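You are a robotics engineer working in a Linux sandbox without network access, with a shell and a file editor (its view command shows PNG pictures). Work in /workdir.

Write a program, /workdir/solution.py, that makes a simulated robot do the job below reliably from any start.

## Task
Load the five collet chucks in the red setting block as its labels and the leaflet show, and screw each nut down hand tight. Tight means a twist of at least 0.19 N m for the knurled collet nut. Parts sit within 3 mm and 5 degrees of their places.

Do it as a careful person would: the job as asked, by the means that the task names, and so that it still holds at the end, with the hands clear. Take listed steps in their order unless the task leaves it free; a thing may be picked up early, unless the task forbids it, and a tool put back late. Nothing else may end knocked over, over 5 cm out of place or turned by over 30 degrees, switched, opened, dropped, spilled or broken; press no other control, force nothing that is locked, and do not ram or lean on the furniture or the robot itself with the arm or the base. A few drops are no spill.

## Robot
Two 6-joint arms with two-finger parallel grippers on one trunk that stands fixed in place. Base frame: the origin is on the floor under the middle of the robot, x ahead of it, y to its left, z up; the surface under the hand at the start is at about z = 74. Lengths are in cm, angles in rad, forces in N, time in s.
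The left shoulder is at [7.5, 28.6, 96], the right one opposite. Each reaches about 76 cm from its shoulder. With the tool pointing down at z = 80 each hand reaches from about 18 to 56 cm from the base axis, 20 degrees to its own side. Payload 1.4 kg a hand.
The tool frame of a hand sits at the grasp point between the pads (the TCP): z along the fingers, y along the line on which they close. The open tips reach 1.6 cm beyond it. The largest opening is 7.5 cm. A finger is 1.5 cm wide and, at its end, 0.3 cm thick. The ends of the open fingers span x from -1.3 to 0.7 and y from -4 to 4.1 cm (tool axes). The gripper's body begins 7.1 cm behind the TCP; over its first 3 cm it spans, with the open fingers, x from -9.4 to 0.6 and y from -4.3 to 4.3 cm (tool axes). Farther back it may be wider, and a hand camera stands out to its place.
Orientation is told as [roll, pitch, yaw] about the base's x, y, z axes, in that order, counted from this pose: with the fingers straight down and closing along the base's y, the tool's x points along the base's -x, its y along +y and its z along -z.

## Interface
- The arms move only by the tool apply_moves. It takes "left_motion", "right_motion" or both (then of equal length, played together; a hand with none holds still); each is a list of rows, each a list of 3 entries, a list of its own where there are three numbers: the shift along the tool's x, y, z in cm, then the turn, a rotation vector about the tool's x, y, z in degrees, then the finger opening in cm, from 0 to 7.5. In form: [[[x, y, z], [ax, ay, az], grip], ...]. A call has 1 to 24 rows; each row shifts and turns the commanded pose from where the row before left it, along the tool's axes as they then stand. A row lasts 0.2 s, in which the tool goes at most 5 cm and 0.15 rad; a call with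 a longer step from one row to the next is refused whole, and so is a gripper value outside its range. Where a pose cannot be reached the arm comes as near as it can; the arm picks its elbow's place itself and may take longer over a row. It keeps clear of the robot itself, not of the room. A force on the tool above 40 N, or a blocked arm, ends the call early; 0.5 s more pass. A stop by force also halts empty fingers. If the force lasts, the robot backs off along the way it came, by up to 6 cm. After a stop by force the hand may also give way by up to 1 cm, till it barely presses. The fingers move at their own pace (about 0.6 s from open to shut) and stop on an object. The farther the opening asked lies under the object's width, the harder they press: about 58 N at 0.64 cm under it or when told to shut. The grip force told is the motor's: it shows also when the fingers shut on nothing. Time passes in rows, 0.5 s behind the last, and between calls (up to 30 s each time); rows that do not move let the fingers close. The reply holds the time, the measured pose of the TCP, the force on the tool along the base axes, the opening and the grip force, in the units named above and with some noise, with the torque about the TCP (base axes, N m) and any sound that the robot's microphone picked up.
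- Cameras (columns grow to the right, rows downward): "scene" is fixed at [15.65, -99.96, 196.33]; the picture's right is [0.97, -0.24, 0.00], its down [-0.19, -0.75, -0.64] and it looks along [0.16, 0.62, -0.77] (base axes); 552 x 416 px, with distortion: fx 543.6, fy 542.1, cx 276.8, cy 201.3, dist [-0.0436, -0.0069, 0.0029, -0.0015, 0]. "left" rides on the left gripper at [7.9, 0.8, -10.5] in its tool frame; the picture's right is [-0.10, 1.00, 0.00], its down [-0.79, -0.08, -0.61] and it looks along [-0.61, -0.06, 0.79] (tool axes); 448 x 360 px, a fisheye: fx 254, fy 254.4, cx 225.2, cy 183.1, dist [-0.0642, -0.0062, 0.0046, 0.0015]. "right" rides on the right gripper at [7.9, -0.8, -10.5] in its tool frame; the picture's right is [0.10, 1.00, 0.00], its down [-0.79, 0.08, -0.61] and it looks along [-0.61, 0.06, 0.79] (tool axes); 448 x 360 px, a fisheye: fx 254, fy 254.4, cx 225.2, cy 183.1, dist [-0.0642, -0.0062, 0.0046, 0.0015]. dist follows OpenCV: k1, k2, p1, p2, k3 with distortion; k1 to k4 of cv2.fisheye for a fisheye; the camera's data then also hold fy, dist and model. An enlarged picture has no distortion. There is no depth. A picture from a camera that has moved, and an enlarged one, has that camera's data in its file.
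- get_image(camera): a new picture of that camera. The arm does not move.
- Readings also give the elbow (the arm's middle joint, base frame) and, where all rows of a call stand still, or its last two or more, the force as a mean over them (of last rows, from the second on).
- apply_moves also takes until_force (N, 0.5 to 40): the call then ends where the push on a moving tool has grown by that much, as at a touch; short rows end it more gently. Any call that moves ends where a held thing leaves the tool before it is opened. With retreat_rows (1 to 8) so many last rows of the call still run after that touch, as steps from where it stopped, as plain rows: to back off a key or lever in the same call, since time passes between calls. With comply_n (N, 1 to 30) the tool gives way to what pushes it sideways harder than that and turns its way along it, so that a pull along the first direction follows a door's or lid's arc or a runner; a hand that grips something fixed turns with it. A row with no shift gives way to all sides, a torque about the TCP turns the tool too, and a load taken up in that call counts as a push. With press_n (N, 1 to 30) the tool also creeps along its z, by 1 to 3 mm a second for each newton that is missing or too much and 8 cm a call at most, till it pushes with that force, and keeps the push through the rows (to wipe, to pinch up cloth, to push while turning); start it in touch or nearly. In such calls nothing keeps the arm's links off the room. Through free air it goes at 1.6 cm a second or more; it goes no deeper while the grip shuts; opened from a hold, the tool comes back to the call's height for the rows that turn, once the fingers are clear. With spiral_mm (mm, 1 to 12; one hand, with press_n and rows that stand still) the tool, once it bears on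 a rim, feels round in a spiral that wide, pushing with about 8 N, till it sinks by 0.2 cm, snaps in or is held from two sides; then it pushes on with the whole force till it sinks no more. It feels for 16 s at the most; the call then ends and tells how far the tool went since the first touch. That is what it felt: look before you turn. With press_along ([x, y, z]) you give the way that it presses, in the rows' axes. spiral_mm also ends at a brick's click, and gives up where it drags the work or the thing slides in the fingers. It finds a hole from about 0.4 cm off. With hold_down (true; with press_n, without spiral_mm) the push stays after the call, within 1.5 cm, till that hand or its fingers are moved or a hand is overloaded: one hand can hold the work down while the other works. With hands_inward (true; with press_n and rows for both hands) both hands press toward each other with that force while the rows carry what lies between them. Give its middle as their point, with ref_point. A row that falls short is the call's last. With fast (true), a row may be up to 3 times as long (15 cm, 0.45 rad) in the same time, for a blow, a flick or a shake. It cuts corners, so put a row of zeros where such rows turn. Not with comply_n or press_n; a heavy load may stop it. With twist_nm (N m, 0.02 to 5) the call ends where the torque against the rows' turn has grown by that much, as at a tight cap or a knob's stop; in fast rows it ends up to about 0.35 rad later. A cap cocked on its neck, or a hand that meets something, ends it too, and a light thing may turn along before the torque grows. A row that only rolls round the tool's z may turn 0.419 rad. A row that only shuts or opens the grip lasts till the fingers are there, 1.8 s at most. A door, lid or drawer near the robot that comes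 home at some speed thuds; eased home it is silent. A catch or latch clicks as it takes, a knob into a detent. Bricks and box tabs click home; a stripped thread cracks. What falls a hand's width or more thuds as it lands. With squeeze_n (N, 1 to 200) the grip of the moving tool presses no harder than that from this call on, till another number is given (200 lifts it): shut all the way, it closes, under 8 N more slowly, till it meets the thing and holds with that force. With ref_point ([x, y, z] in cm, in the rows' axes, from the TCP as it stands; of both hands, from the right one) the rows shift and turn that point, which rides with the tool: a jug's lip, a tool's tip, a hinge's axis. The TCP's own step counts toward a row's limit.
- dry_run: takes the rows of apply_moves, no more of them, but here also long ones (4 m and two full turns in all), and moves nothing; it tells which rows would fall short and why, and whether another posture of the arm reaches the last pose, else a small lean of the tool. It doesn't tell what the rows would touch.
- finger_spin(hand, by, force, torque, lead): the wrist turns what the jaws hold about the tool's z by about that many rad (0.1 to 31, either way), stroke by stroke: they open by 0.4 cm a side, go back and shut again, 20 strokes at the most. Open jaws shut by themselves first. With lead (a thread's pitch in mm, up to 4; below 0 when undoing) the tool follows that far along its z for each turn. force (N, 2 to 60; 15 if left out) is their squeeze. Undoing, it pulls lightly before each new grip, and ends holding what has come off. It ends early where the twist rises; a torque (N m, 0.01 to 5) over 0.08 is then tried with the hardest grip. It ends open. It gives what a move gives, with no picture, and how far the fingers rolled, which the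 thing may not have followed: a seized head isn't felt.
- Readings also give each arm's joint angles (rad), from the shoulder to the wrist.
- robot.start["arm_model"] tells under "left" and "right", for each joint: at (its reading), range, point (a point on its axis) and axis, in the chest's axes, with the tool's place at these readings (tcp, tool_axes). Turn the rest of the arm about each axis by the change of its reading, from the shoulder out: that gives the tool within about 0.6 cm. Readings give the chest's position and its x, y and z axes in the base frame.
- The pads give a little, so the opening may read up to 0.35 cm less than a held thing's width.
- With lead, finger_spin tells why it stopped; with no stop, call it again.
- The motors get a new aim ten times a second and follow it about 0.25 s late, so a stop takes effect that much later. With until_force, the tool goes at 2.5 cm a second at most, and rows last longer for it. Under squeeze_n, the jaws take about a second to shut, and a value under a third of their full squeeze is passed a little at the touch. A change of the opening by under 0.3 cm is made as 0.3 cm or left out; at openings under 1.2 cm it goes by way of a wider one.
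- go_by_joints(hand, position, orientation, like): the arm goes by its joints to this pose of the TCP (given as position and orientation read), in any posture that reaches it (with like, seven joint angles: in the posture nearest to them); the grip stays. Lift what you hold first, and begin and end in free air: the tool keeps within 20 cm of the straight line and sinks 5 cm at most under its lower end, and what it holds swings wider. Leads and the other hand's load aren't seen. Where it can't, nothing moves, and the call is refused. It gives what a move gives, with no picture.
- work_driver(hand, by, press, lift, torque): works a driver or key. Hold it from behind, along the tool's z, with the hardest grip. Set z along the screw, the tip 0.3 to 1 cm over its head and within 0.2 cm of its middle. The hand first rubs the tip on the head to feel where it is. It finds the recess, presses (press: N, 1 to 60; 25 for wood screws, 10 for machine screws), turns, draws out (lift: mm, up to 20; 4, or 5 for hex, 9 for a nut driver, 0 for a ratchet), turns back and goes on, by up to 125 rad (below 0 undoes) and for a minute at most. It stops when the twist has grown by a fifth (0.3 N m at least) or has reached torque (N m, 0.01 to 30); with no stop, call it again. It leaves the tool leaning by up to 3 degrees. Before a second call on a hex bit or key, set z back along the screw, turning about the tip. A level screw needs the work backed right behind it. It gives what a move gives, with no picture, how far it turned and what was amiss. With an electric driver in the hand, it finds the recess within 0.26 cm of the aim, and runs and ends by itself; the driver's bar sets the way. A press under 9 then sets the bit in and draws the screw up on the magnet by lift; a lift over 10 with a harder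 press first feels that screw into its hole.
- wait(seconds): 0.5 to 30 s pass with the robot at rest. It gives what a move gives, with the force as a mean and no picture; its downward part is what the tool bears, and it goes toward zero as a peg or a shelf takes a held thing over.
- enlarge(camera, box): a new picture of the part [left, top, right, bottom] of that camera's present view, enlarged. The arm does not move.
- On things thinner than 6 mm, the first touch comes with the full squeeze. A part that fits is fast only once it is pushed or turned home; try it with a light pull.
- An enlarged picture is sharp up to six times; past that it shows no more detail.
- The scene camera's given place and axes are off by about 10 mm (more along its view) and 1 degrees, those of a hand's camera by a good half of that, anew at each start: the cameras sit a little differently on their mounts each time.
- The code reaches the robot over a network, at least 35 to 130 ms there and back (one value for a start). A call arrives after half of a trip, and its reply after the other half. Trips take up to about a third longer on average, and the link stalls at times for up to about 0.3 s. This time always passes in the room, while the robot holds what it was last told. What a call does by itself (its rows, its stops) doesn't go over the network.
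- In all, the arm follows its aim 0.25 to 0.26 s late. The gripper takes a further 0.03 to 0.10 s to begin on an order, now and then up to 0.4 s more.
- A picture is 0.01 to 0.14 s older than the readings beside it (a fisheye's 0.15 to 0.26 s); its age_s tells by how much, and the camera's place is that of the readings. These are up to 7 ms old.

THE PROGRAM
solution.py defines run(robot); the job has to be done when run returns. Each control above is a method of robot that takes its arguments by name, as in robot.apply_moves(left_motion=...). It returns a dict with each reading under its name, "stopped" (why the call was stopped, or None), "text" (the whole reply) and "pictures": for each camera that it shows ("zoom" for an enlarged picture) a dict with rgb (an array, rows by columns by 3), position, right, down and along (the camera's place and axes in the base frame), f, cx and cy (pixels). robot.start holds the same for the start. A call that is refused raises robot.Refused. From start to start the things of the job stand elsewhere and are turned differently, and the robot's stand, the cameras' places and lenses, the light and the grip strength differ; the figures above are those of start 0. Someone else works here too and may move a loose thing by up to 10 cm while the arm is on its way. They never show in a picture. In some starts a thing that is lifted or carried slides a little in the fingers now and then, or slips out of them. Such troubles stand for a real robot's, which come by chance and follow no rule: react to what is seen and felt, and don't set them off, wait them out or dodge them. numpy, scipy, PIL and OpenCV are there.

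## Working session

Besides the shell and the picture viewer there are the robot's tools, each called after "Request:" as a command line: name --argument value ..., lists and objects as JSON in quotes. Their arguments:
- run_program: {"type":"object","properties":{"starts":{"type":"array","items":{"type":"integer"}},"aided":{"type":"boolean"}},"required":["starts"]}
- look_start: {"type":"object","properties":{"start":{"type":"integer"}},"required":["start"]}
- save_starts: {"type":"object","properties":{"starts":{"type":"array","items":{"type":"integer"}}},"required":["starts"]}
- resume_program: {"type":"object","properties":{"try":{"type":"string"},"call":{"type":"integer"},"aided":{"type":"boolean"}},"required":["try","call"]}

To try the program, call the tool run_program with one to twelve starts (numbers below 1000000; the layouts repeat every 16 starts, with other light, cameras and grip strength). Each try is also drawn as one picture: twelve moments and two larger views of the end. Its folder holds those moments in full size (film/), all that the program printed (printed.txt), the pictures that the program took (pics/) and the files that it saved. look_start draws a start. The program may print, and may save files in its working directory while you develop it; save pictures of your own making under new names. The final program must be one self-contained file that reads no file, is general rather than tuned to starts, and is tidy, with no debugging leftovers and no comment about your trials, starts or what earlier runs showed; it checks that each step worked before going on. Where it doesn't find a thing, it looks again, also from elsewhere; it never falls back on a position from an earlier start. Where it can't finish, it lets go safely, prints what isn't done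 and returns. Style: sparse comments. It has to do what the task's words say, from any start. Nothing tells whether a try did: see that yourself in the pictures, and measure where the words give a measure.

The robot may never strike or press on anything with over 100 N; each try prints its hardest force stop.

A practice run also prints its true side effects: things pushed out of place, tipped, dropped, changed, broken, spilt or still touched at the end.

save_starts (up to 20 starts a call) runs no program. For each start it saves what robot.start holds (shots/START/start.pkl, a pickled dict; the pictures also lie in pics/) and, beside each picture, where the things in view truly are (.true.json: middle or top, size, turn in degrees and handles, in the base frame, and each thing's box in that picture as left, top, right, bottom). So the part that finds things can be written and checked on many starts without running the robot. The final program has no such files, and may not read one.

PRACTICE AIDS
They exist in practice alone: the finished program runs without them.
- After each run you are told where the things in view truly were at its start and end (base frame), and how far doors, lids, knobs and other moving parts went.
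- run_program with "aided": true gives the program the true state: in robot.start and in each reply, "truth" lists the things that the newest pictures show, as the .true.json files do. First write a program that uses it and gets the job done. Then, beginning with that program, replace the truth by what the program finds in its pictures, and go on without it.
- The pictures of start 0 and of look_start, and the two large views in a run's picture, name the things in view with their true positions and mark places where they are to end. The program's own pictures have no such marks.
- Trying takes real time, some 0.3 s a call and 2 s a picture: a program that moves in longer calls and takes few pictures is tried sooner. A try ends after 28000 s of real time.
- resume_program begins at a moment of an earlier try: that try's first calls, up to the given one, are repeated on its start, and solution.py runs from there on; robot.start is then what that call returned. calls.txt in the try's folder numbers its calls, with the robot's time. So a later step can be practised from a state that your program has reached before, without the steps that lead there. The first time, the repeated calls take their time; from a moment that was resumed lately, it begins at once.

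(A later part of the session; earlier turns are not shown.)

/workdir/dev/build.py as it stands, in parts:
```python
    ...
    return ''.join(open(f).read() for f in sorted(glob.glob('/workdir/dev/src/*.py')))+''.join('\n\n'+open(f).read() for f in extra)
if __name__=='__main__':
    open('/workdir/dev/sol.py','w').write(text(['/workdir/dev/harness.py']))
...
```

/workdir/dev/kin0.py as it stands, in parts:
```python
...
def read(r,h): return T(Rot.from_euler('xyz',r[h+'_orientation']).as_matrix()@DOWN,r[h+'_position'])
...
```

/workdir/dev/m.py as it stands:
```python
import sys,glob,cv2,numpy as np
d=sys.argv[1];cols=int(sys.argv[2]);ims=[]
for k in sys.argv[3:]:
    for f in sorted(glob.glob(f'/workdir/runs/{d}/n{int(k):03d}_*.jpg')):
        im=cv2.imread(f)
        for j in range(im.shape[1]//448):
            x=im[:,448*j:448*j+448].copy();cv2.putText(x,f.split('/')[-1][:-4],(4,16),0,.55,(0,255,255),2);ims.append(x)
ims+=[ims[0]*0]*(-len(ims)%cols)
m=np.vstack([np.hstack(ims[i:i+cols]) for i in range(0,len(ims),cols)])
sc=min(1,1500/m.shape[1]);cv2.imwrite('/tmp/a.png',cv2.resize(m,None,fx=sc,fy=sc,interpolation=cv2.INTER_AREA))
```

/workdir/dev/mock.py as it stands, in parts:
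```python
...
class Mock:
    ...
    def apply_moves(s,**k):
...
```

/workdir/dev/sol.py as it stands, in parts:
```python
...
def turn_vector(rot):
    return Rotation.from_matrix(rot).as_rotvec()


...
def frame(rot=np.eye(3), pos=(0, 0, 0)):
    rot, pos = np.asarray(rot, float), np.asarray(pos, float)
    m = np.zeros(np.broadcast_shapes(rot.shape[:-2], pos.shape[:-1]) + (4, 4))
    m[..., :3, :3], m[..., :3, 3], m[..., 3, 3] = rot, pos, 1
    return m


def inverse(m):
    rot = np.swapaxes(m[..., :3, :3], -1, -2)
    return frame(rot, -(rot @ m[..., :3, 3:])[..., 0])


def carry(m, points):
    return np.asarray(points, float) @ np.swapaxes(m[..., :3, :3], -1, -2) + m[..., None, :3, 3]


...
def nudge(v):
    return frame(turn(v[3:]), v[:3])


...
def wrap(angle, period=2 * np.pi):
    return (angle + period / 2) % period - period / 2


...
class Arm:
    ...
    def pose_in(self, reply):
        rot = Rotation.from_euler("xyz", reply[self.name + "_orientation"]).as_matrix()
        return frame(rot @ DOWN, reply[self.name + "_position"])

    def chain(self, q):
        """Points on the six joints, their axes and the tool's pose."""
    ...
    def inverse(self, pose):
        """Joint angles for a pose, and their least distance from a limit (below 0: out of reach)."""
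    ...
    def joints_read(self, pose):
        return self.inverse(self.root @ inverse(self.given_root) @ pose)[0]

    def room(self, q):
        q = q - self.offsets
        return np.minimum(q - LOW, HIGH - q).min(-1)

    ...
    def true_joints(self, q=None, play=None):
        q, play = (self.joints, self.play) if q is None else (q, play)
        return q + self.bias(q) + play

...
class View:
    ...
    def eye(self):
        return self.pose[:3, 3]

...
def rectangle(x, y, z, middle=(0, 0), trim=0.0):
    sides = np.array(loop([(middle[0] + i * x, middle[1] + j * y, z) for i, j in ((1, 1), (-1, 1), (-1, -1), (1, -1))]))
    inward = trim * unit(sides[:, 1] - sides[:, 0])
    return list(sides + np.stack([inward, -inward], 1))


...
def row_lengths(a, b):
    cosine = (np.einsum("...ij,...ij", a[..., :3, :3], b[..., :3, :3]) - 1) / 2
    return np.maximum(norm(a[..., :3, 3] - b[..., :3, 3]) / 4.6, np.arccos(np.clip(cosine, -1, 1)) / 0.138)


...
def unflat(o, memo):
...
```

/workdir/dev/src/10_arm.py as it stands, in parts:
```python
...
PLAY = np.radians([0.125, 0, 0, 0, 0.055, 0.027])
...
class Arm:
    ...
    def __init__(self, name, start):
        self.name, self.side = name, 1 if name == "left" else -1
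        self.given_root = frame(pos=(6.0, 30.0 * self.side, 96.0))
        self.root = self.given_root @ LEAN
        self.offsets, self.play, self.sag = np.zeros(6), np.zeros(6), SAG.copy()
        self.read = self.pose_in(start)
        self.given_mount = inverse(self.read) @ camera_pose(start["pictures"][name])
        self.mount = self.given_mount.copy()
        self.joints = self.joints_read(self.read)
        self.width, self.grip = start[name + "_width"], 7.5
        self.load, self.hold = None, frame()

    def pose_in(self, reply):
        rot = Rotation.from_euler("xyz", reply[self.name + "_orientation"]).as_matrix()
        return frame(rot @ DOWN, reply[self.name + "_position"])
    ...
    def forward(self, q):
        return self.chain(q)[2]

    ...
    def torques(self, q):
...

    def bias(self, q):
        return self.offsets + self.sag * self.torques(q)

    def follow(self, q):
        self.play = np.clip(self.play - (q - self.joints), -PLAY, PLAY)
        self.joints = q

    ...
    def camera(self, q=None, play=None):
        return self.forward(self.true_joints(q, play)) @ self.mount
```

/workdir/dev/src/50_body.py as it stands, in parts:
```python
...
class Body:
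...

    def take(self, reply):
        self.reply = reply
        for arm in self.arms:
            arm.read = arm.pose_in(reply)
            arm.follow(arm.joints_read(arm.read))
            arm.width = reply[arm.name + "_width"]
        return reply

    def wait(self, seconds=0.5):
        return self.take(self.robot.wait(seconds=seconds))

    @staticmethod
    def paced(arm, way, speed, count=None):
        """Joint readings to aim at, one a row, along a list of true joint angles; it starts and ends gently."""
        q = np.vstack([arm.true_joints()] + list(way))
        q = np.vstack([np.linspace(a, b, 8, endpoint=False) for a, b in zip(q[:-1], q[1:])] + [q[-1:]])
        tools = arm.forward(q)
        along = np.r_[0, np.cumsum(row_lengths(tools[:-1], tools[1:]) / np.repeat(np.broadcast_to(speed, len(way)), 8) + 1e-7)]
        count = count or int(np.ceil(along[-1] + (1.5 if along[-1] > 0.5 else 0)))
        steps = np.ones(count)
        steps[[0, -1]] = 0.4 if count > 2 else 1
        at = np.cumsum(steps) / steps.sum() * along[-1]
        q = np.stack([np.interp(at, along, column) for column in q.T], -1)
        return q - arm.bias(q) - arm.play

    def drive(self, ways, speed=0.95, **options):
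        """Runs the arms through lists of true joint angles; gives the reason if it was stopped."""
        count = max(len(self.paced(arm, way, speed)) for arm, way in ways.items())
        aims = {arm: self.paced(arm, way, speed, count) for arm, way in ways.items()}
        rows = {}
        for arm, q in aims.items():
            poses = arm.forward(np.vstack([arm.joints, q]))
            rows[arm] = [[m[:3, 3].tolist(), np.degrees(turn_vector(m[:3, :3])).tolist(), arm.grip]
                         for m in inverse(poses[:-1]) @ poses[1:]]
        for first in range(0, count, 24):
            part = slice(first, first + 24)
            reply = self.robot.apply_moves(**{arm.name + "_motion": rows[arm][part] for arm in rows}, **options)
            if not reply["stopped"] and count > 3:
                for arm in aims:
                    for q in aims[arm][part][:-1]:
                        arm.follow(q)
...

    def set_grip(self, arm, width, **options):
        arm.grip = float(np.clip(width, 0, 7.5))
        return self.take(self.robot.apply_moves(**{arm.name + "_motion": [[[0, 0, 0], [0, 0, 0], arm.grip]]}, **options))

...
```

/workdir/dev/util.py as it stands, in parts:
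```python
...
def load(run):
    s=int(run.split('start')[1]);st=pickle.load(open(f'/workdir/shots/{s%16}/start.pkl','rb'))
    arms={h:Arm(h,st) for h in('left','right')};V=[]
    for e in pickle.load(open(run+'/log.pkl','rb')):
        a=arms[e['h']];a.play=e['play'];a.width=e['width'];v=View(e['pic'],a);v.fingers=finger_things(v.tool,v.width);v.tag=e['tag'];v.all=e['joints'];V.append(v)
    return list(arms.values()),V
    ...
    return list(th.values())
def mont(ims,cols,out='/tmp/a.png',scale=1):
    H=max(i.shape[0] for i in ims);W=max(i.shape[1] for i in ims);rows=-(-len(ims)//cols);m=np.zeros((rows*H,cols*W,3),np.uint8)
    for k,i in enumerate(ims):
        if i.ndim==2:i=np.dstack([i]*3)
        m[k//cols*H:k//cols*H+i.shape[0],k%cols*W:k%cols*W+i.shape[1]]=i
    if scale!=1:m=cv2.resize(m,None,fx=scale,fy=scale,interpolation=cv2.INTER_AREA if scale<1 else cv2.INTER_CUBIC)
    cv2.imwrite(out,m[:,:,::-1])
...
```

```bash
cd /workdir/runs; cat 013_start13/log.txt | cut -c1-220; cat 014_start9/log.txt | cut -c1-250; grep -n -i "turn\|chuck" 008_start13/log.txt | cut -c1-220 | tail -12; cd ../dev; python3 m.py 013_start13 3 1 2; python3 - <<'E'
import json,glob
for f in glob.glob('/workdir/shots/13/pics/*scene*.true.json'):
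    for t in json.load(open(f))['things']:
        if 'chuck' not in t['name'] and 'collet' not in t['name']: print({k:v for k,v in t.items() if k!='box'})
E
```

```text
[82 t122 r6 c0] n001_block 0.62 [ 0.03  0.2  -0.03]
[88 t129 r10 c0] closed [-0.06 -0.03  0.04 -0.   -0.    0.  ]
[89 t132 r13 c0] turn 43.65 [-0.28  0.33 43.13] [-0.12 -0.17  0.01] [4.9 3.4 4.5] [-0.03 -0.05 -0.08] None
[91 t138 r20 c0] turn 66.57 [-0.05 -0.14 66.3 ] [ 0.09  0.03 -0.04] [-2.3 -1.   1.3] [ 0.02  0.   -0.09] None
[93 t145 r27 c0] turn 43.65 [ 0.3  -0.19 45.33] [-0.01  0.07 -0.06] [-2.1 -0.8  4.5] [-0.08 -0.1   0.15] None
[94 t150 r34 c0] turn 66.57 [-0.14 -0.31 64.97] [ 0.08  0.07 -0.07] [-3.5 -1.3  4.5] [ 0.03 -0.15 -0.09] None
[98 t153 r38 c0] n002_chuck_turned 0.57 foot [50.42 -6.69 75.48] axis [0.01 0.01 1.  ] yaw 121.04
[41 t50 r9 c1] n001_pregrasp 0.85 [-0.01 -0.05 -0.02]
[47 t57 r15 c1] closed 2.62 2.72 [ 0.05  0.07  0.04 -0.    0.   -0.  ]
[48 t60 r19 c1] hold left ((-0.00 -0.00 -1.00 10.55) (-0.00 1.00 -0.00 0.00) (1.00 0.00 -0.00 0.81) (0.00 0.00 0.00 1.00))
[48 t60 r19 c1] SAVED held
[49 t63 r24 c1] pose [ 0.61  0.91 -2.02  7.08 -2.76  1.03]
[50 t66 r28 c1] pose [ 0.8   3.52 -9.24  7.16  0.47  2.61]
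[51 t68 r30 c1] pose [  1.64  -3.52 -23.89  17.27  55.71 -24.29]
[52 t71 r35 c1] pose [-0.16  0.12  1.71 -3.22  4.06  5.5 ]
[53 t73 r38 c1] pose [ 0.82 -3.98  7.34 -3.05 -1.27 -1.78]
[54 t77 r43 c1] pose [-1.26  3.14 -1.69 -0.05 -1.39 -0.72]
[55 t80 r46 c1] pose [ 0.5  -0.95 -3.04 -0.97  3.23 -0.26]
[56 t81 r48 c1] pose [ 0.28  0.43  0.42  0.47 -0.58 -0.45]
[57 t83 r50 c1] pose [-0.61  1.   -2.71  4.63 -0.94 -0.05]
[58 t85 r53 c1] pose [-0.24  0.2   1.1  -3.57  1.93 -1.05]
[59 t88 r56 c1] pose [ 0.15  2.    2.29 -4.24 -4.18 -2.49]
[60 t93 r62 c1] pose [-2.34 -2.9   5.25  6.    1.17  0.35]
[61 t97 r67 c1] pose [ -1.32   6.25 -14.04   7.01  -1.13  -5.41]
[62 t99 r69 c1] pose [-0.01  0.11  1.02 -1.64  1.86  1.99]
[63 t102 r72 c1] pose [ 1.37 -2.66  6.32 -1.58 -1.29 -1.19]
[64 t104 r75 c1] pose [-1.02  2.4  -3.77  1.73  1.41 -5.2 ]
[65 t107 r78 c1] pose [-0.42 -1.3   2.72  2.11  1.83  5.63]
[66 t109 r81 c1] pose [-0.8  -1.42  1.06  0.1  -0.46  2.06]
[67 t112 r84 c1] pose [-0.99  2.21 -5.06  6.24  0.61 -4.57]
[68 t115 r86 c2] pose [ 0.59  0.98 -3.22 -7.92  0.92  4.19]
[69 t118 r90 c2] pose [ 0.09  3.73 -5.02  8.76 -2.08 -2.52]
[70 t123 r94 c2] pose [ 0.77  5.73  7.48 -5.38  0.45  8.59]
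17:[78 t114 r223 c36] n006_chuck_in 0.61 foot [50.34 -6.55 75.52] axis [0. 0. 1.] yaw 124.92
18:[78 t114 r223 c36] SAVED chuck on keys
19:[78 t114 r223 c36] turnplan 0.31 right 55.11 [  0. -20.   0.]
23:[87 t130 r243 c36] turn 43.65 [ 0.09 -0.67 42.4 ] foot [ 0.14  0.17 -0.06] [-2.   0.4  4. ] [ 0.   -0.01 -0.17] None
25:[88 t132 r246 c36] turn 47.66 [ 0.16 -0.93 46.72] foot [ 0.14  0.33 -0.08] [-5.  -1.6  4.7] [ 0.04 -0.01 -0.08] None
27:[89 t133 r249 c36] turn 51.67 [ 0.26 -1.01 50.58] foot [ 0.11  0.36 -0.08] [-1.8  0.9  6.6] [ 0.03  0.17 -0.1 ] None
29:[90 t135 r252 c36] turn 55.68 [ 0.46 -1.24 54.29] foot [ 0.11  0.45 -0.09] [-0.8  0.3  7.3] [ 0.03  0.17 -0.06] None
31:[91 t137 r255 c36] turn 59.69 [ 0.46 -1.09 58.8 ] foot [ 0.09  0.45 -0.11] [-5.3 -2.2  5.2] [ 0.   -0.14 -0.1 ] None
33:[92 t139 r258 c36] turn 63.70 [ 0.52 -1.34 62.32] foot [ 0.11  0.51 -0.12] [-2.8 -0.9  7.3] [-0.03  0.32 -0.08] None
35:[93 t140 r261 c36] turn 67.72 [ 0.76 -1.38 66.23] foot [ 0.07  0.61 -0.1 ] [-0.3  0.5  6.8] [ 0.    0.19 -0.16] None
36:[97 t144 r268 c36] n008_chuck_turned 0.33 foot [50.6  -6.44 74.96] axis [-0.02 -0.    1.  ] yaw -165.91
37:[97 t144 r268 c36] SAVED chuck down
{'name': 'gold twist drill', 'centre': [49.2, -30.7, 79.0], 'size': [0.6, 0.6, 9.3], 'yaw': -86.0, 'tilt': 0, 'foot_top_z': [74.4, 83.7]}
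{'name': 'silver slot drill', 'centre': [50.1, -42.7, 78.0], 'size': [0.8, 0.8, 7.2], 'yaw': -86.0, 'tilt': 0, 'foot_top_z': [74.4, 81.6]}
{'name': 'grey reamer', 'centre': [49.8, -38.7, 79.6], 'size': [0.9, 0.9, 10.5], 'yaw': -86.0, 'tilt': 0, 'foot_top_z': [74.4, 84.9]}
{'name': 'black spot drill', 'centre': [48.9, -26.7, 78.4], 'size': [1.0, 1.0, 8.0], 'yaw': -86.0, 'tilt': 0, 'foot_top_z': [74.4, 82.4]}
{'name': 'purple end mill', 'centre': [49.5, -34.7, 78.5], 'size': [1.2, 1.2, 8.3], 'yaw': -86.0, 'tilt': 0, 'foot_top_z': [74.4, 82.7]}
```

View /tmp/a.png

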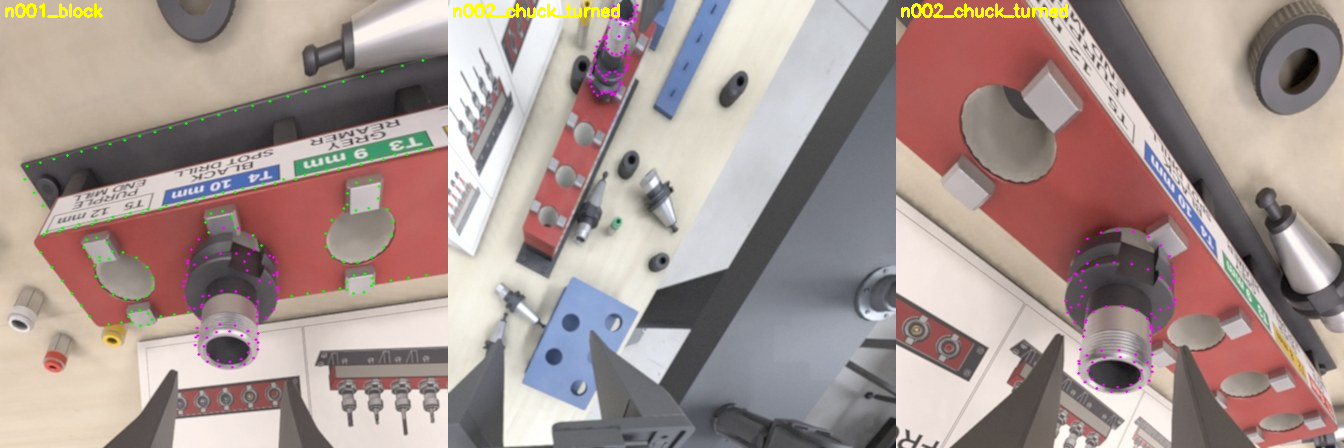

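```bash
cd /workdir/dev; cat > q.py <<'E'
from util import *
def moves(run):
    out=[]
    with open(f'/workdir/runs/{run}/moves.pkl','rb') as f:
        while True:
            try: out.append(pickle.load(f))
            except EOFError: return out
if __name__=='__main__':
    st=unflat(pickle.load(open('/workdir/runs/014_start9/state0048.pkl','rb'))[1],{});arm=st['arms'][0]
    M=moves('014_start9');C=None
    com=carry(arm.hold,[7.3*Z])[0]
    for n,name,kw,r in M:
        P=arm.pose_in(r)
        if C is None: C=P.copy()
        for d,a,g in kw.get('left_motion',[]): C=C@nudge(np.r_[d,np.radians(a)])
        qm,qc=arm.joints_read(P),arm.joints_read(C)
        p,ax,tool=arm.chain(arm.true_joints(qm,0));c=carry(tool,[com])[0]
        tq=(np.cross(c-p,-0.0981*0.47*Z)*ax).sum(1)
        print(n,np.degrees(qm-qc),tq,round(arm.room(qc+arm.offsets),2),r['left_width'],r['stopped'] or '',r['text'][:60].replace('\n',' ') if 'short' in r['text'] or 'reach' in r['text'] else '')
E
timeout 100 python3 q.py
```

```text
39 [0. 0. 0. 0. 0. 0.] [-0.    1.55  1.26  0.1   0.69 -0.02] 0.31 7.49  
40 [ 0.15  0.58 -0.77  0.67 -0.15 -0.38] [-0.02  1.5   0.7  -0.36  0.02  0.  ] 0.64 3.91  
42 [ 0.01  0.7  -1.69  1.32 -0.21 -0.29] [-0.02  1.51  0.66 -0.35  0.02  0.  ] 0.75 3.91  
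43 [ 0.09  0.85 -1.35  0.91 -0.26 -0.12] [-0.02  1.49  0.64 -0.35  0.02  0.  ] 0.77 3.91  
44 [ 0.01  0.97 -1.06  0.71 -0.29  0.09] [-0.02  1.49  0.64 -0.36  0.02  0.  ] 0.76 3.91  
45 [ 0.06  0.34 -0.88  0.8   0.01 -0.04] [-0.02  1.5   0.64 -0.35  0.02 -0.  ] 0.8 3.91  
46 [ 0.08  0.12 -0.58  0.46  0.24 -0.11] [-0.02  1.5   0.63 -0.35  0.02 -0.  ] 0.8 3.91  
47 [ 0.03  0.29 -0.69  0.64  0.23 -0.16] [-0.02  1.5   0.62 -0.35  0.02 -0.  ] 0.8 2.62  
48 [ 0.06  3.03 -0.84 -1.59  0.21 -0.19] [-0.02  1.52  0.77 -0.36  0.01 -0.  ] 0.42 2.62  
49 [-0.03  2.06  0.78  4.1  -1.95  0.49] [-0.01  1.32  1.67  0.57 -0.28  0.04] 0.72 2.62  
50 [-0.11  3.11 -0.39  6.39 -0.22  2.35] [-0.01  2.36  1.77  0.91  0.05  0.25] 0.13 2.62  
51 [  1.77 -14.01   4.72  10.79  55.46 -23.82] [-0.01  2.8   1.95  1.08 -0.01  0.17] -0.2 2.66  clock: 67.5 left_position: [65.9, 16.41, 128.62] left_orient
52 [-17.27 -10.87   2.48 -61.93   8.94 -88.4 ] [-0.03  2.31  1.77  0.69  0.36  0.31] -0.24 2.66  
53 [ -21.5   -34.2    42.48 -134.95   24.16 -126.8 ] [-0.03  1.95  1.76  0.84  0.02  0.28] -1.26 2.62  
54 [-30.14 -38.27  47.44 -17.96  33.25 -81.55] [-0.02  1.83  1.96  0.8   0.11  0.23] 0.61 2.62  
55 [-25.52 -28.1   30.72 -31.37 -27.44 -79.58] [-0.02  1.83  1.48  0.32  0.59  0.08] -0.13 2.62  
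56 [-28.95 -12.     3.72 -21.2   -9.09 -85.96] [-0.03  1.9   1.57  0.44  0.45  0.16] 0.05 2.62  
57 [-21.7   -6.72  -5.14 -18.36  20.43 -77.22] [-0.03  2.48  1.97  0.81  0.26  0.24] 0.59 2.62  
58 [-20.23 -25.39  28.7  -74.18  -3.8  -93.23] [-0.03  2.25  1.77  0.61  0.46  0.28] -0.22 2.62  
59 [  5.68 -43.66  68.84 -52.14  -9.08 -63.78] [-0.01  1.94  1.49  0.32  0.33  0.14] -0.2 2.62  
60 [ -42.38  -44.16   61.54 -142.11   38.81  225.19] [-0.02  2.02  2.15  1.2  -0.02 -0.34] -1.39 2.62  
61 [-13.23 -27.84  34.21  -9.34  52.9  -51.53] [-0.01  2.32  1.98  0.83 -0.15 -0.08] 0.63 2.62  
62 [-26.96  -4.93  -5.   -16.21  50.17 -71.28] [-0.02  2.34  1.95  0.79 -0.12 -0.06] 0.78 2.62  
63 [ -6.21 -58.54  83.43 -47.48  44.29 -57.48] [-0.01  1.93  2.14  1.02  0.11  0.3 ] -0.2 2.62  
64 [ 12.1  -50.26  89.35 -59.13  35.56 -52.03] [0.   2.39 2.11 0.97 0.08 0.19] -0.2 2.62  
65 [  -7.14  -55.73   85.15 -128.83   -4.57 -115.56] [-0.02  2.04  1.9   0.74  0.18  0.02] -0.74 2.62  
66 [-22.56   3.3  -20.39  -7.19  44.32 -69.49] [-0.02  2.39  1.92  0.77 -0.2  -0.2 ] 0.3 2.62  
67 [ -2.18 -42.22  77.61 -37.25  53.73 -38.3 ] [-0.    2.77  2.03  0.98 -0.08 -0.27] -0.2 2.62  
68 [  1.28 -23.8   29.7   -3.6   61.73 -14.59] [-0.    2.57  1.49  0.33  0.27 -0.33] -0.2 2.62  
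69 [ 25.68 -11.06  21.91   8.23  21.56 -39.11] [ 0.02  3.1   2.07  0.93 -0.21 -0.31] -0.2 2.62  
70 [-29.52  10.27 -44.64  -1.85  53.34 286.65] [-0.03  3.08  2.1   1.02 -0.22 -0.28] -0.99 2.62  
```

```bash
cd /workdir/dev; sed -i 's/^def mont/def moves(run):\n    out=[]\n    with open(f"\/workdir\/runs\/{run}\/moves.pkl","rb") as f:\n        while True:\n            try: out.append(pickle.load(f))\n            except EOFError: return out\ndef mont/' util.py; cat > q.py <<'E'
from util import *
M=moves('014_start9')
for n,name,kw,r in M:
    if n in (51,): print(r['text']); print({k:v for k,v in r.items() if k not in('text',) and not k.startswith('right')})
    elif len(r['text'].split('chest axes')[-1])>90: print(n,r['text'].split('chest axes')[-1][60:400])
E
timeout 100 python3 q.py; sed -n '50,53p' ../runs/014_start9/calls.txt | cut -c1-300
```

```text
clock: 67.5
left_position: [65.9, 16.41, 128.62]
left_orientation: [-1.614, -1.05, 1.924]
left_ft_force: [-3.9, 2.5, -6.5]
left_torque: [0.03, 0.13, -0.08]
left_width: 2.66
left_grasp_force: 55.1
left_joint angles: [0.367, 0.757, 0.0, 0.328, 0.456, 2.251, 0.503]
left_elbow: [24.79, 22.8, 115.21]
left hand out of reach, approached as far as the arm can: row 6 (row 6: the arm is stretched; short by 1.9 cm and 0.087 rad)
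right_position: [19.51, -38.02, 103.01]
right_orientation: [0.023, -0.353, -0.611]
right_ft_force: [1.6, -0.6, 0.7]
right_torque: [-0.02, -0.04, -0.03]
right_width: 7.49
right_grasp_force: 0.1
right_joint angles: [-0.553, -0.564, 0.0, 2.019, 1.333, 1.567, 0.054]
right_elbow: [-4.31, -23.6, 118.29]
left joints allow a turn about the tool's z of: [0.0, -1.396]
chest position: [0.0, -0.01, 96.01]
chest axes: [[1.0, 0.0, -0.0001], [0.0, 1.0, 0.0], [0.0001, 0.0, 1.0]]
{'stopped': None, 'clock': 67.5, 'left_position': [65.9, 16.41, 128.62], 'left_orientation': [-1.614, -1.05, 1.924], 'left_ft_force': [-3.9, 2.5, -6.5], 'left_torque': [0.03, 0.13, -0.08], 'left_width': 2.66, 'left_grasp_force': 55.1, 'left_joint angles': [0.367, 0.757, 0.0, 0.328, 0.456, 2.251, 0.503], 'left_elbow': [24.79, 22.8, 115.21], 'left hand out of reach, approached as far as the arm can': 'row 6 (row 6: the arm is stretched; short by 1.9 cm and 0.087 rad)', "left joints allow a turn about the tool's z of": [0.0, -1.396], 'chest position': [0.0, -0.01, 96.01], 'chest axes': [[1.0, 0.0, -0.0001], [0.0, 1.0, 0.0], [0.0001, 0.0, 1.0]]}
50 65.7 s apply_moves
51 67.5 s apply_moves
52 71.2 s apply_moves
53 73.4 s apply_moves
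```

```bash
cd /workdir/dev; cat > q.py <<'E'
from util import *
from scipy.optimize import least_squares
st=unflat(pickle.load(open('/workdir/runs/014_start9/state0048.pkl','rb'))[1],{});arm=st['arms'][0]
M=moves('014_start9');D=[];seg=-1;prev=None
for n,name,kw,r in M:
    P=arm.pose_in(r);qm=arm.joints_read(P)
    if seg<0 or 'out of reach' in r['text'] or r['stopped']:
        seg+=1;rel=np.eye(4);P0=P;print('reset',n)
    else:
        for d,a,g in kw.get('left_motion',[]): rel=rel@nudge(np.r_[d,np.radians(a)])
    last=np.eye(4)
    for d,a,g in kw.get('left_motion',[])[-2:]: last=last@nudge(np.r_[d,np.radians(a)])
    sg=np.tanh((qm-arm.joints_read(P@inverse(last)))/0.004)
    D.append((n,seg,P0,rel.copy(),qm,sg,arm.chain(arm.true_joints(qm,0))))
def res(x,show=False):
    out=[];com=carry(arm.hold,[x[12]*Z])[0]
    for n,s,P0,rel,qm,sg,(p,ax,tool) in D:
        C=P0@nudge(x[13+6*s:19+6*s])@rel;c=carry(tool,[com])[0]
        tq=(np.cross(c-p,-0.0981*0.47*Z)*ax).sum(1)*(n>=48)
        e=np.degrees(wrap(qm-arm.joints_read(C)));out.append(e-x[:6]*tq+x[6:12]*sg)
        if show:print(n,e,out[-1])
    return np.r_[np.ravel(out),(x[0]-1)*.1]
x=np.r_[1,1,1,6,6,6,np.zeros(6),7.3,np.zeros(6*(seg+1))]
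x=least_squares(res,x,loss='soft_l1',f_scale=.5).x;res(x,True);print('deg/Nm',x[:6],'fric',x[6:12],'com',x[12])
E
timeout 300 python3 q.py
```

```text
reset 39
reset 51
39 [ 0.31 -0.15  0.31  0.08 -0.21  0.61] [ 0.31 -0.15  0.31  0.08 -0.21  0.61]
40 [ 0.01 -0.12  0.32  0.1  -0.21 -0.28] [ 0.1   0.17 -0.06 -0.25  0.03 -0.05]
42 [-0.14  0.06 -0.64  0.74 -0.27 -0.2 ] [-0.13  0.35 -0.25  0.38 -0.17 -0.12]
43 [-0.06  0.22 -0.31  0.33 -0.31 -0.03] [-0.06  0.01  0.08 -0.02 -0.28 -0.12]
44 [-0.14  0.33 -0.02  0.13 -0.34  0.19] [-0.14  0.14 -0.36  0.47 -0.32  0.04]
45 [-0.1  -0.29  0.15  0.21 -0.05  0.05] [-0.1   0.01  0.51 -0.15 -0.02 -0.1 ]
46 [-0.07 -0.5   0.46 -0.13  0.18 -0.02] [-0.08 -0.21  0.22 -0.25 -0.01  0.06]
47 [-0.12 -0.33  0.35  0.05  0.17 -0.07] [-0.12 -0.33  0.35  0.05  0.17 -0.07]
48 [-0.08  2.23  0.35 -2.15  0.16 -0.08] [-0.03  0.64 -0.84  0.37  0.06 -0.05]
49 [ 0.1   1.24  1.43  3.91 -2.29  0.75] [ 0.21 -0.17  0.1  -0.06 -0.1   0.23]
50 [-0.02  1.54  2.04  5.83 -0.53  1.86] [ 0.09 -0.13 -0.14 -0.19 -0.65  0.31]
51 [0.14 2.15 1.7  7.31 0.09 0.77] [ 0.26  0.09  0.09  0.19 -0.1  -0.17]
52 [0.14 2.39 1.52 4.41 2.4  2.5 ] [ 0.12  0.15  0.07  0.32 -0.22  0.13]
53 [-0.12  1.79  2.06  5.73  0.86  1.75] [-0.15 -0.15 -0.14 -0.    0.45  0.06]
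54 [-0.26  2.01  1.81  5.    0.6   1.95] [-0.12  0.18  0.18  0.34  0.17  0.1 ]
55 [0.36 1.   2.01 1.82 4.03 0.89] [ 0.32 -0.24  0.1   0.15 -0.17  0.11]
56 [-0.13  1.89  2.3   2.22  3.    0.46] [-0.16  0.01  0.31 -0.72  0.26 -0.4 ]
57 [-0.31  2.05  1.3   5.76  1.54  1.91] [-0.15  0.26 -0.34  0.29  0.11 -0.02]
58 [-0.3   2.42  1.42  4.39  3.47  1.78] [-0.14  0.24 -0.03  0.13  0.11  0.04]
59 [-0.02  1.8   1.79  1.77  2.4   1.11] [ 0.09 -0.06  0.62 -0.01  0.38  0.33]
60 [ 0.16  1.33  3.22  7.77 -0.39 -2.45] [ 0.12 -0.66  0.62 -0.11 -0.02  0.18]
61 [-0.14  1.92  1.61  5.59 -1.18 -0.17] [-0.02  0.26 -0.05 -0.04  0.09  0.14]
62 [-0.12  1.5   2.7   4.45 -0.42 -0.52] [-0.16 -0.18  0.31 -0.27  0.15 -0.33]
63 [-0.29  1.88  1.87  5.97  0.93  2.27] [-0.18 -0.04 -0.69 -0.13 -0.01 -0.03]
64 [-0.01  1.9   1.52  7.02  0.96  1.1 ] [ 0.08  0.18 -0.27  0.48  0.19  0.02]
65 [ 0.2   2.28  2.2   4.07  1.17 -0.04] [ 0.15  0.27 -0.15 -0.28 -0.33  0.03]
66 [ 0.19  1.53  2.66  4.29 -1.71 -1.64] [ 0.15 -0.19  0.29 -0.25 -0.14 -0.04]
67 [-0.28  2.26  1.48  6.64 -0.53 -1.84] [-0.18  0.22 -0.22  0.05  0.24  0.27]
68 [ 0.19  1.53  2.05  2.33  1.13 -2.87] [ 0.09 -0.35  0.11 -0.03 -0.45 -0.3 ]
69 [ 0.15  2.84  2.55  5.38 -0.99 -1.8 ] [ 0.19 -0.04  0.03 -0.14  0.15  0.19]
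70 [-0.27  2.63  1.57  6.92 -1.38 -2.02] [-0.29 -0.25 -0.2   0.15 -0.16  0.19]
deg/Nm [2.32 0.84 1.03 6.31 6.87 7.4 ] fric [0.09 0.3  0.38 0.36 0.24 0.23] com 7.713651201726
```

```bash
cd /workdir/dev; cat > q.py <<'E'
from util import *
import matplotlib;matplotlib.use('Agg');import matplotlib.pyplot as plt
from scipy.optimize import least_squares
fig,ax=plt.subplots(2,6,figsize=(18,7))
for row,(run,sf,lo) in enumerate((('008_start0','008_start0/state0037',0),('012_start0','008_start0/state0185',0))):
  st=unflat(pickle.load(open(f'/workdir/runs/{sf}.pkl','rb'))[1],{})
  for arm in st['arms']:
    rel=None;D=[];heavy=False
    for n,name,kw,r in moves(run):
        P=arm.pose_in(r);qm=arm.joints_read(P)
        if rel is None: rel=np.eye(4);P0=P;prev=qm;continue
        if r['stopped'] or 'out of reach' in r['text']: print('stop',n);break
        rows=kw.get(arm.name+'_motion',[]);before=rel
        for d,a,g in rows: before=rel;rel=rel@nudge(np.r_[d,np.radians(a)])
        w=r[arm.name+'_width']
        if rows and np.abs(rel-before).max()>1e-6 and not 2.5<w<2.8 and not(row and w<3.6): D.append((rel,qm,qm-prev,before))
        prev=qm
    if len(D)<8: continue
    f=lambda x:np.array([qm-arm.joints_read(P0@nudge(x)@rel) for rel,qm,_,_ in D])
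    x=least_squares(lambda x:np.degrees(f(x)).ravel(),np.zeros(6)).x;E=np.degrees(f(x));dq=np.degrees([d[2] for d in D])
    for j in range(6): ax[row,j].plot(np.arcsinh(dq[:,j]/.2),E[:,j],'.');ax[row,j].grid(True);ax[row,j].set_ylim(-1,1)
plt.tight_layout();plt.savefig('/tmp/a.png',dpi=80)
E
timeout 300 python3 q.py
```

```text
Traceback (most recent call last):
  File "/workdir/dev/q.py", line 2, in <module>
    import matplotlib;matplotlib.use('Agg');import matplotlib.pyplot as plt
    ^^^^^^^^^^^^^^^^^
ModuleNotFoundError: No module named 'matplotlib'
```

```bash
cd /workdir/dev; python3 - <<'E'
s=open('q.py').read()
s=s.replace("import matplotlib;matplotlib.use('Agg');import matplotlib.pyplot as plt\n","").replace("fig,ax=plt.subplots(2,6,figsize=(18,7))","im=np.full((500,1500,3),255,np.uint8)\nfor j in range(6):\n  for r_ in range(2):\n    cv2.rectangle(im,(250*j,250*r_),(250*j+249,250*r_+249),(0,0,0));cv2.line(im,(250*j+125,250*r_),(250*j+125,250*r_+249),(200,200,200))\n    for y in (-.5,0,.5): cv2.line(im,(250*j,int(250*r_+125-y*125)),(250*j+249,int(250*r_+125-y*125)),(200,200,200))")
s=s.replace("ax[row,j].plot(np.arcsinh(dq[:,j]/.2),E[:,j],'.');ax[row,j].grid(True);ax[row,j].set_ylim(-1,1)","[cv2.circle(im,(int(250*j+125+17*np.arcsinh(a/.2)),int(250*row+125-125*e)),2,(255,0,0) if arm.side>0 else (0,0,255),-1) for a,e in zip(dq[:,j],E[:,j])]").replace("plt.tight_layout();plt.savefig('/tmp/a.png',dpi=80)","cv2.imwrite('/tmp/a.png',im)")
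open('q.py','w').write(s)
E
timeout 300 python3 q.py
```

```text
Traceback (most recent call last):
  File "/workdir/dev/q.py", line 12, in <module>
    for n,name,kw,r in moves(run):
                       ~~~~~^^^^^
  File "/workdir/dev/util.py", line 19, in moves
    with open(f"/workdir/runs/{run}/moves.pkl","rb") as f:
         ~~~~^^^^^^^^^^^^^^^^^^^^^^^^^^^^^^^^^^^^^^^
FileNotFoundError: [Errno 2] No such file or directory: '/workdir/runs/008_start0/moves.pkl'
```

```bash
cd /workdir/dev
python3 - <<'E'
s=open('src/10_arm.py').read()
s=s.replace("LEAN = ","YIELD = np.radians([0.9, 0.85, 1.03, 6.3, 6.9, 7.4])\nDRAG = np.radians([0.08, 0.26, 0.32, 0.3, 0.2, 0.2])\nLEAN = ",1)
s=s.replace("""        self.load, self.hold = None, frame()
""","""        self.load, self.hold = None, frame()
        self.weight, self.lever = 0.0, np.zeros(3)
        self.aim, self.drag = self.read, np.zeros(6)
""")
s=s.replace("""    def bias(self, q):
        return self.offsets + self.sag * self.torques(q)
""","""    def leverage(self, q):
        \"\"\"Joint torques for each newton that hangs from the point lever of the tool.\"\"\"
        p, axes, tool = self.chain(q)
        return (np.cross(carry(tool, [self.lever]) - p, -0.01 * Z) * axes).sum(-1)

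    def bias(self, q):
        return self.offsets + self.sag * (self.torques(q) + (self.weight and self.weight * self.leverage(q)))
""")
s+='''    def commands(self, q, weight, fresh):
        """Joint commands that take the soft joints through these true angles, from where they are, and the drag left.

        The weight borne changes to this one on the way. With fresh, what the last command was off by fades out.
        """
        drag = [self.drag]
        for step in np.diff(q, axis=0):
            drag.append(np.clip(drag[-1] + 8 * step, -DRAG, DRAG))
        t = np.linspace(0, 1, len(q))[:, None]
        borne = self.leverage(q) * (self.weight + t * (weight - self.weight))
        aims = q - self.offsets - self.sag * (self.torques(q) + borne) - self.play - YIELD * borne + drag
        return aims + wrap(self.joints_read(self.aim) - aims[0]) * (1 - fresh * t), drag[-1]


'''
s=s.replace("@ self.mount\n\n\n    def commands","@ self.mount\n\n    def commands")
open('src/10_arm.py','w').write(s)

s=open('src/50_body.py').read()
a=s.index("    def take(self, reply):");b=s.index("    def set_grip")
s=s[:a]+'''    def take(self, reply):
        self.reply = reply
        for arm in self.arms:
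            arm.read = arm.pose_in(reply)
            arm.follow(arm.joints_read(arm.read))
            arm.width = reply[arm.name + "_width"]
        return reply

    def wait(self, seconds=0.5):
        return self.take(self.robot.wait(seconds=seconds))

    @staticmethod
    def paced(arm, way, speed, weight, fresh, count=None):
        """Commands, one a row, along a list of true joint angles; it starts and ends gently."""
        q = np.vstack([arm.true_joints()] + list(way))
        q = np.vstack([np.linspace(a, b, 8, endpoint=False) for a, b in zip(q[:-1], q[1:])] + [q[-1:]])
        aims, drag = arm.commands(q, arm.weight if weight is None else weight, fresh)
        tools = arm.forward(aims)
        along = np.r_[0, np.cumsum(row_lengths(tools[:-1], tools[1:]) / np.repeat(np.broadcast_to(speed, len(way)), 8) + 1e-7)]
        count = count or int(np.ceil(along[-1] + (1.5 if along[-1] > 0.5 else 0)))
        steps = np.ones(count)
        steps[[0, -1]] = 0.4 if count > 2 else 1
        at = np.cumsum(steps) / steps.sum() * along[-1]
        return np.stack([np.interp(at, along, column) for column in aims.T], -1), drag

    def drive(self, ways, speed=0.95, weight=None, fresh=False, **options):
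        """Runs the arms through lists of true joint angles; gives the reason if it was stopped."""
        count = max(len(self.paced(arm, way, speed, weight, fresh)[0]) for arm, way in ways.items())
        aims = {}
        for arm, way in ways.items():
            aims[arm], arm.drag = self.paced(arm, way, speed, weight, fresh, count)
            arm.weight = arm.weight if weight is None else weight
        for first in range(0, count, 24):
            rows = {}
            for arm, q in aims.items():
                poses = np.concatenate([[arm.aim], arm.given_root @ inverse(arm.root) @ arm.forward(q[first:first + 24])])
                rows[arm.name + "_motion"] = [[m[:3, 3].tolist(), np.degrees(turn_vector(m[:3, :3])).tolist(), arm.grip]
                                              for m in inverse(poses[:-1]) @ poses[1:]]
                arm.aim = poses[-1]
            reply = self.robot.apply_moves(**rows, **options)
            stopped = reply["stopped"] or "out of reach" in reply["text"] and "out of reach"
            for arm, q in aims.items() if not stopped and count > 3 else ():
                arm.play = functools.reduce(lambda play, step: np.clip(play - step, -PLAY, PLAY), np.diff(q[first:first + 24], axis=0), arm.play)
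                arm.joints = arm.joints_read(arm.pose_in(reply))
            self.take(reply)
            if stopped:
                for arm in aims:
                    q = arm.joints - YIELD * arm.weight * arm.leverage(arm.joints)
                    arm.aim, arm.drag = arm.given_root @ inverse(arm.root) @ arm.forward(q), np.zeros(6)
                return stopped
        return None

'''+s[b:]
open('src/50_body.py','w').write(s)
E
sed -n 95,125p src/10_arm.py; cat x_data.py | head -40; cat prep.py t_find.py t_plan.py
```

```text
        return (np.cross(carry(tool, [self.lever]) - p, -0.01 * Z) * axes).sum(-1)

    def bias(self, q):
        return self.offsets + self.sag * (self.torques(q) + (self.weight and self.weight * self.leverage(q)))

    def follow(self, q):
        self.play = np.clip(self.play - (q - self.joints), -PLAY, PLAY)
        self.joints = q

    def true_joints(self, q=None, play=None):
        q, play = (self.joints, self.play) if q is None else (q, play)
        return q + self.bias(q) + play

    @property
    def tool(self):
        return self.forward(self.true_joints())

    def camera(self, q=None, play=None):
        return self.forward(self.true_joints(q, play)) @ self.mount

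    def commands(self, q, weight, fresh):
        """Joint commands that take the soft joints through these true angles, from where they are, and the drag left.

        The weight borne changes to this one on the way. With fresh, what the last command was off by fades out.
        """
        drag = [self.drag]
        for step in np.diff(q, axis=0):
            drag.append(np.clip(drag[-1] + 8 * step, -DRAG, DRAG))
        t = np.linspace(0, 1, len(q))[:, None]
        borne = self.leverage(q) * (self.weight + t * (weight - self.weight))
        aims = q - self.offsets - self.sag * (self.torques(q) + borne) - self.play - YIELD * borne + drag
def run(robot):
    import pickle,time
    t0=time.time()
    b=Body(robot);L,R=b.arms;log=[]
    def snap(arm,tag,box=WIDE):
        p=robot.enlarge(camera=arm.name,box=list(box))['pictures']['zoom']
        log.append(dict(h=arm.name,tag=tag,pic=p,play=arm.play.copy(),width=arm.width,joints={a.name:a.joints.copy() for a in b.arms}))
    b.drive({R:[own_side(R,PARK)]})
    for ql,qr in zip(SURVEY,SURVEY[::-1]):
        s=b.drive({L:[ql],R:[qr*MIRROR]})
        if s: print(s)
        for a in b.arms: snap(a,'survey')
    print('survey',b.reply['clock'],time.time()-t0)
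    b.drive({R:[own_side(R,PARK)]})
    b.drive({L:[PARK]})
    for w in (7.5,5,2.5,0):
        for a in b.arms:
            b.set_grip(a,w)
            snap(a,'finger',(110,110,340,330))
            if w in (7.5,0): snap(a,'finger',(125,125,195,195) if w else (190,125,260,195))
            if w==7.5: snap(a,'finger',(260,125,330,195))
    for a in b.arms: a.grip=7.5
    for a in b.arms:
        for p,yaw,pit in [([45,8,92],-0.4,-0.3),([50,-5,93],-0.7,-0.8),([48,5,92],-1.2,-0.5),([50,20,93],0.3,-0.6)]:
            M=frame(about(Z,yaw*a.side)@about(Y,pit)@DOWN,np.array(p)*[1,a.side,1]);q,room=a.inverse(M)
            if room<0.02: print('no',p);continue
            b.drive({a:[q]});snap(a,'held',(104,20,344,260))
        b.drive({a:[own_side(a,PARK)]})
    pickle.dump(log,open('log.pkl','wb'))
    print('real',time.time()-t0,time.ctime(t0))
from util import *
import sys
for s in (0,4,6,7,8,9,11,13):
    arms,W=load(f'/workdir/runs/005_start{s}');S=[v for v in W if v.tag=='survey'];tr,tips,c=calibrate(S,arms)
    for v in S: v.fingers=finger_things(v.tool,v.width)
    pickle.dump((arms,S,c,tr,tips),open(f'/tmp/cal{s}.pkl','wb'))
from util import *
import sys,time
ims=[]
for s in map(int,sys.argv[1:]):
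    arms,S,c=pickle.load(open(f'/tmp/cal{s}.pkl','rb'))
    for a in arms:
        own=[v for v in S if v.arm is a];b,l=finger_mask(own)
        for v in own: v.covered=cv2.dilate(np.uint8(b<l),np.ones((5,5),np.uint8))>0
    t0=time.time();F=find_fixtures(S,c);t1=time.time();print(s,[(f.kind,f.pose[:3,3].round(1).tolist(),round(float(np.degrees(heading(f.pose[:3,0]))))) for f in F])
    ev=Evidence(S,F);known=[];T=truth(s)
    for kind,size,n in [('chuck',0,5),('nut',0,5)]+[('collet',z,1) for z in SIZES]:
        r=find_parts(kind,size,n,ev,known);known+=r[:n];txt=''
        for i,t in enumerate(r[:n+2]):
            d=min([norm(t.middle-u['centre']) for u in T if (kind in u['name'].split()[-1]) and (not size or COLOURS[size] in u['name'])]+[99])
            txt+=('| ' if i==n else '')+'%.2f(%.1f,%d°) '%(t.rating,d,np.degrees(np.arccos(t.axis[2])))
        print('   ',kind,size,txt)
    print('   t',round(t1-t0,1),round(time.time()-t1,1))
    im=rectify(S,np.array([0,0,75.5]),-Y,X,(-70,70),(10,85),6.5,100)
    for t in known+F:
        P=t.edges(t.middle+[0,0,300],.3)[0] if t.kind!='leaflet' else t.corners
        for p in P: cv2.circle(im,(int((70-p[1])*6.5),int((85-p[0])*6.5)),0,(0,255,0) if t in F else (255,0,255))
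    ims.append(im)
mont(ims,2)
from util import *
import sys,time
for s in map(int,sys.argv[1:]):
    f=f'/tmp/world{s}.pkl'
    arms,S,c=pickle.load(open(f'/tmp/cal{s}.pkl','rb'))
    if not os.path.exists(f):
        for a in arms:
            own=[v for v in S if v.arm is a];b,l=finger_mask(own)
            for v in own: v.covered=cv2.dilate(np.uint8(b<l),np.ones((5,5),np.uint8))>0
        F=find_fixtures(S,c);ev=Evidence(S,F);known=[]
        for kind,size,n in [('chuck',0,5),('nut',0,5)]+[('collet',z,1) for z in SIZES]:
            known+=[t for t in find_parts(kind,size,n,ev,known)[:n] if t.rating>.44 and 13<t.middle[0]<74 and (size!=12 or t.upright)]
        pickle.dump([(t.kind,t.size,t.pose) for t in F+known],open(f,'wb'))
    SH=dict(block=BLOCK,rack=RACK,stand=STAND,strip=STRIP,leaflet=LEAFLET,chuck=CHUCK,nut=NUT)
    W=[Thing(k,SH.get(k) or COLLETS[z],p,z) for k,z,p in pickle.load(open(f,'rb'))]
    if s in(6,7):W=[t for t in W if t.kind!='leaflet']
    B=W[0];st=[t for t in W if t.kind=='stand'][0]
    W+=[Thing('cutter',CUTTERS[z],frame(pos=st.point(x,y,.4)),z) for z,(x,y) in zip((10,6,12,9,8),STAND_HOLES)]+[TRUNK]
    print('start',s,B.foot)
    t0=time.time();n=0
    seat={}
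    for k,z in enumerate(SIZES):
        p=B.point(*POCKETS[k],0.55);ch=[Thing('chuck',CHUCK,frame(pos=B.point(*q,.55))) for q in POCKETS]
        cu=[Thing('cutter',CUTTERS[zz],frame(pos=B.point(*q,10.4))) for q,zz in zip(POCKETS,SIZES)]
        fx=[t for t in W if not len(t.shape.outline)]
        for kind,sh,h,lift,obs in (('chuck',CHUCK,.85,7.5,ch[:k]),('collet',COLLETS[z],11,3,ch),('cutter',CUTTERS[z],10.3,4,ch+cu[:k]),('nut',NUT,11.5,9,ch+cu)):
            seat[kind,z]=[grip_costs(a,Thing(kind,sh,frame(pos=p+h*Z)),lift,fx+obs).min(1) for a in arms];n+=2
    for t in W:
        if not len(t.shape.outline):continue
        A=[grip_costs(a,t,4,[u for u in W if u is not t]).min(1)+grips(t)[2] for a in arms];n+=2
        print('  %-6s %2d %s %s pick %4.1f %4.1f ->'%(t.kind,t.size,t.middle[:2].round(0),'U' if t.upright else '%4d'%np.degrees(heading(t.axis)),A[0].min(),A[1].min()),
          ' '.join('%4.1f'%min((a+b).min() for a,b in zip(A,seat[t.kind,z])) for z in ([t.size] if t.size else SIZES)))
    print('  ms',1e3*(time.time()-t0)/n)
```

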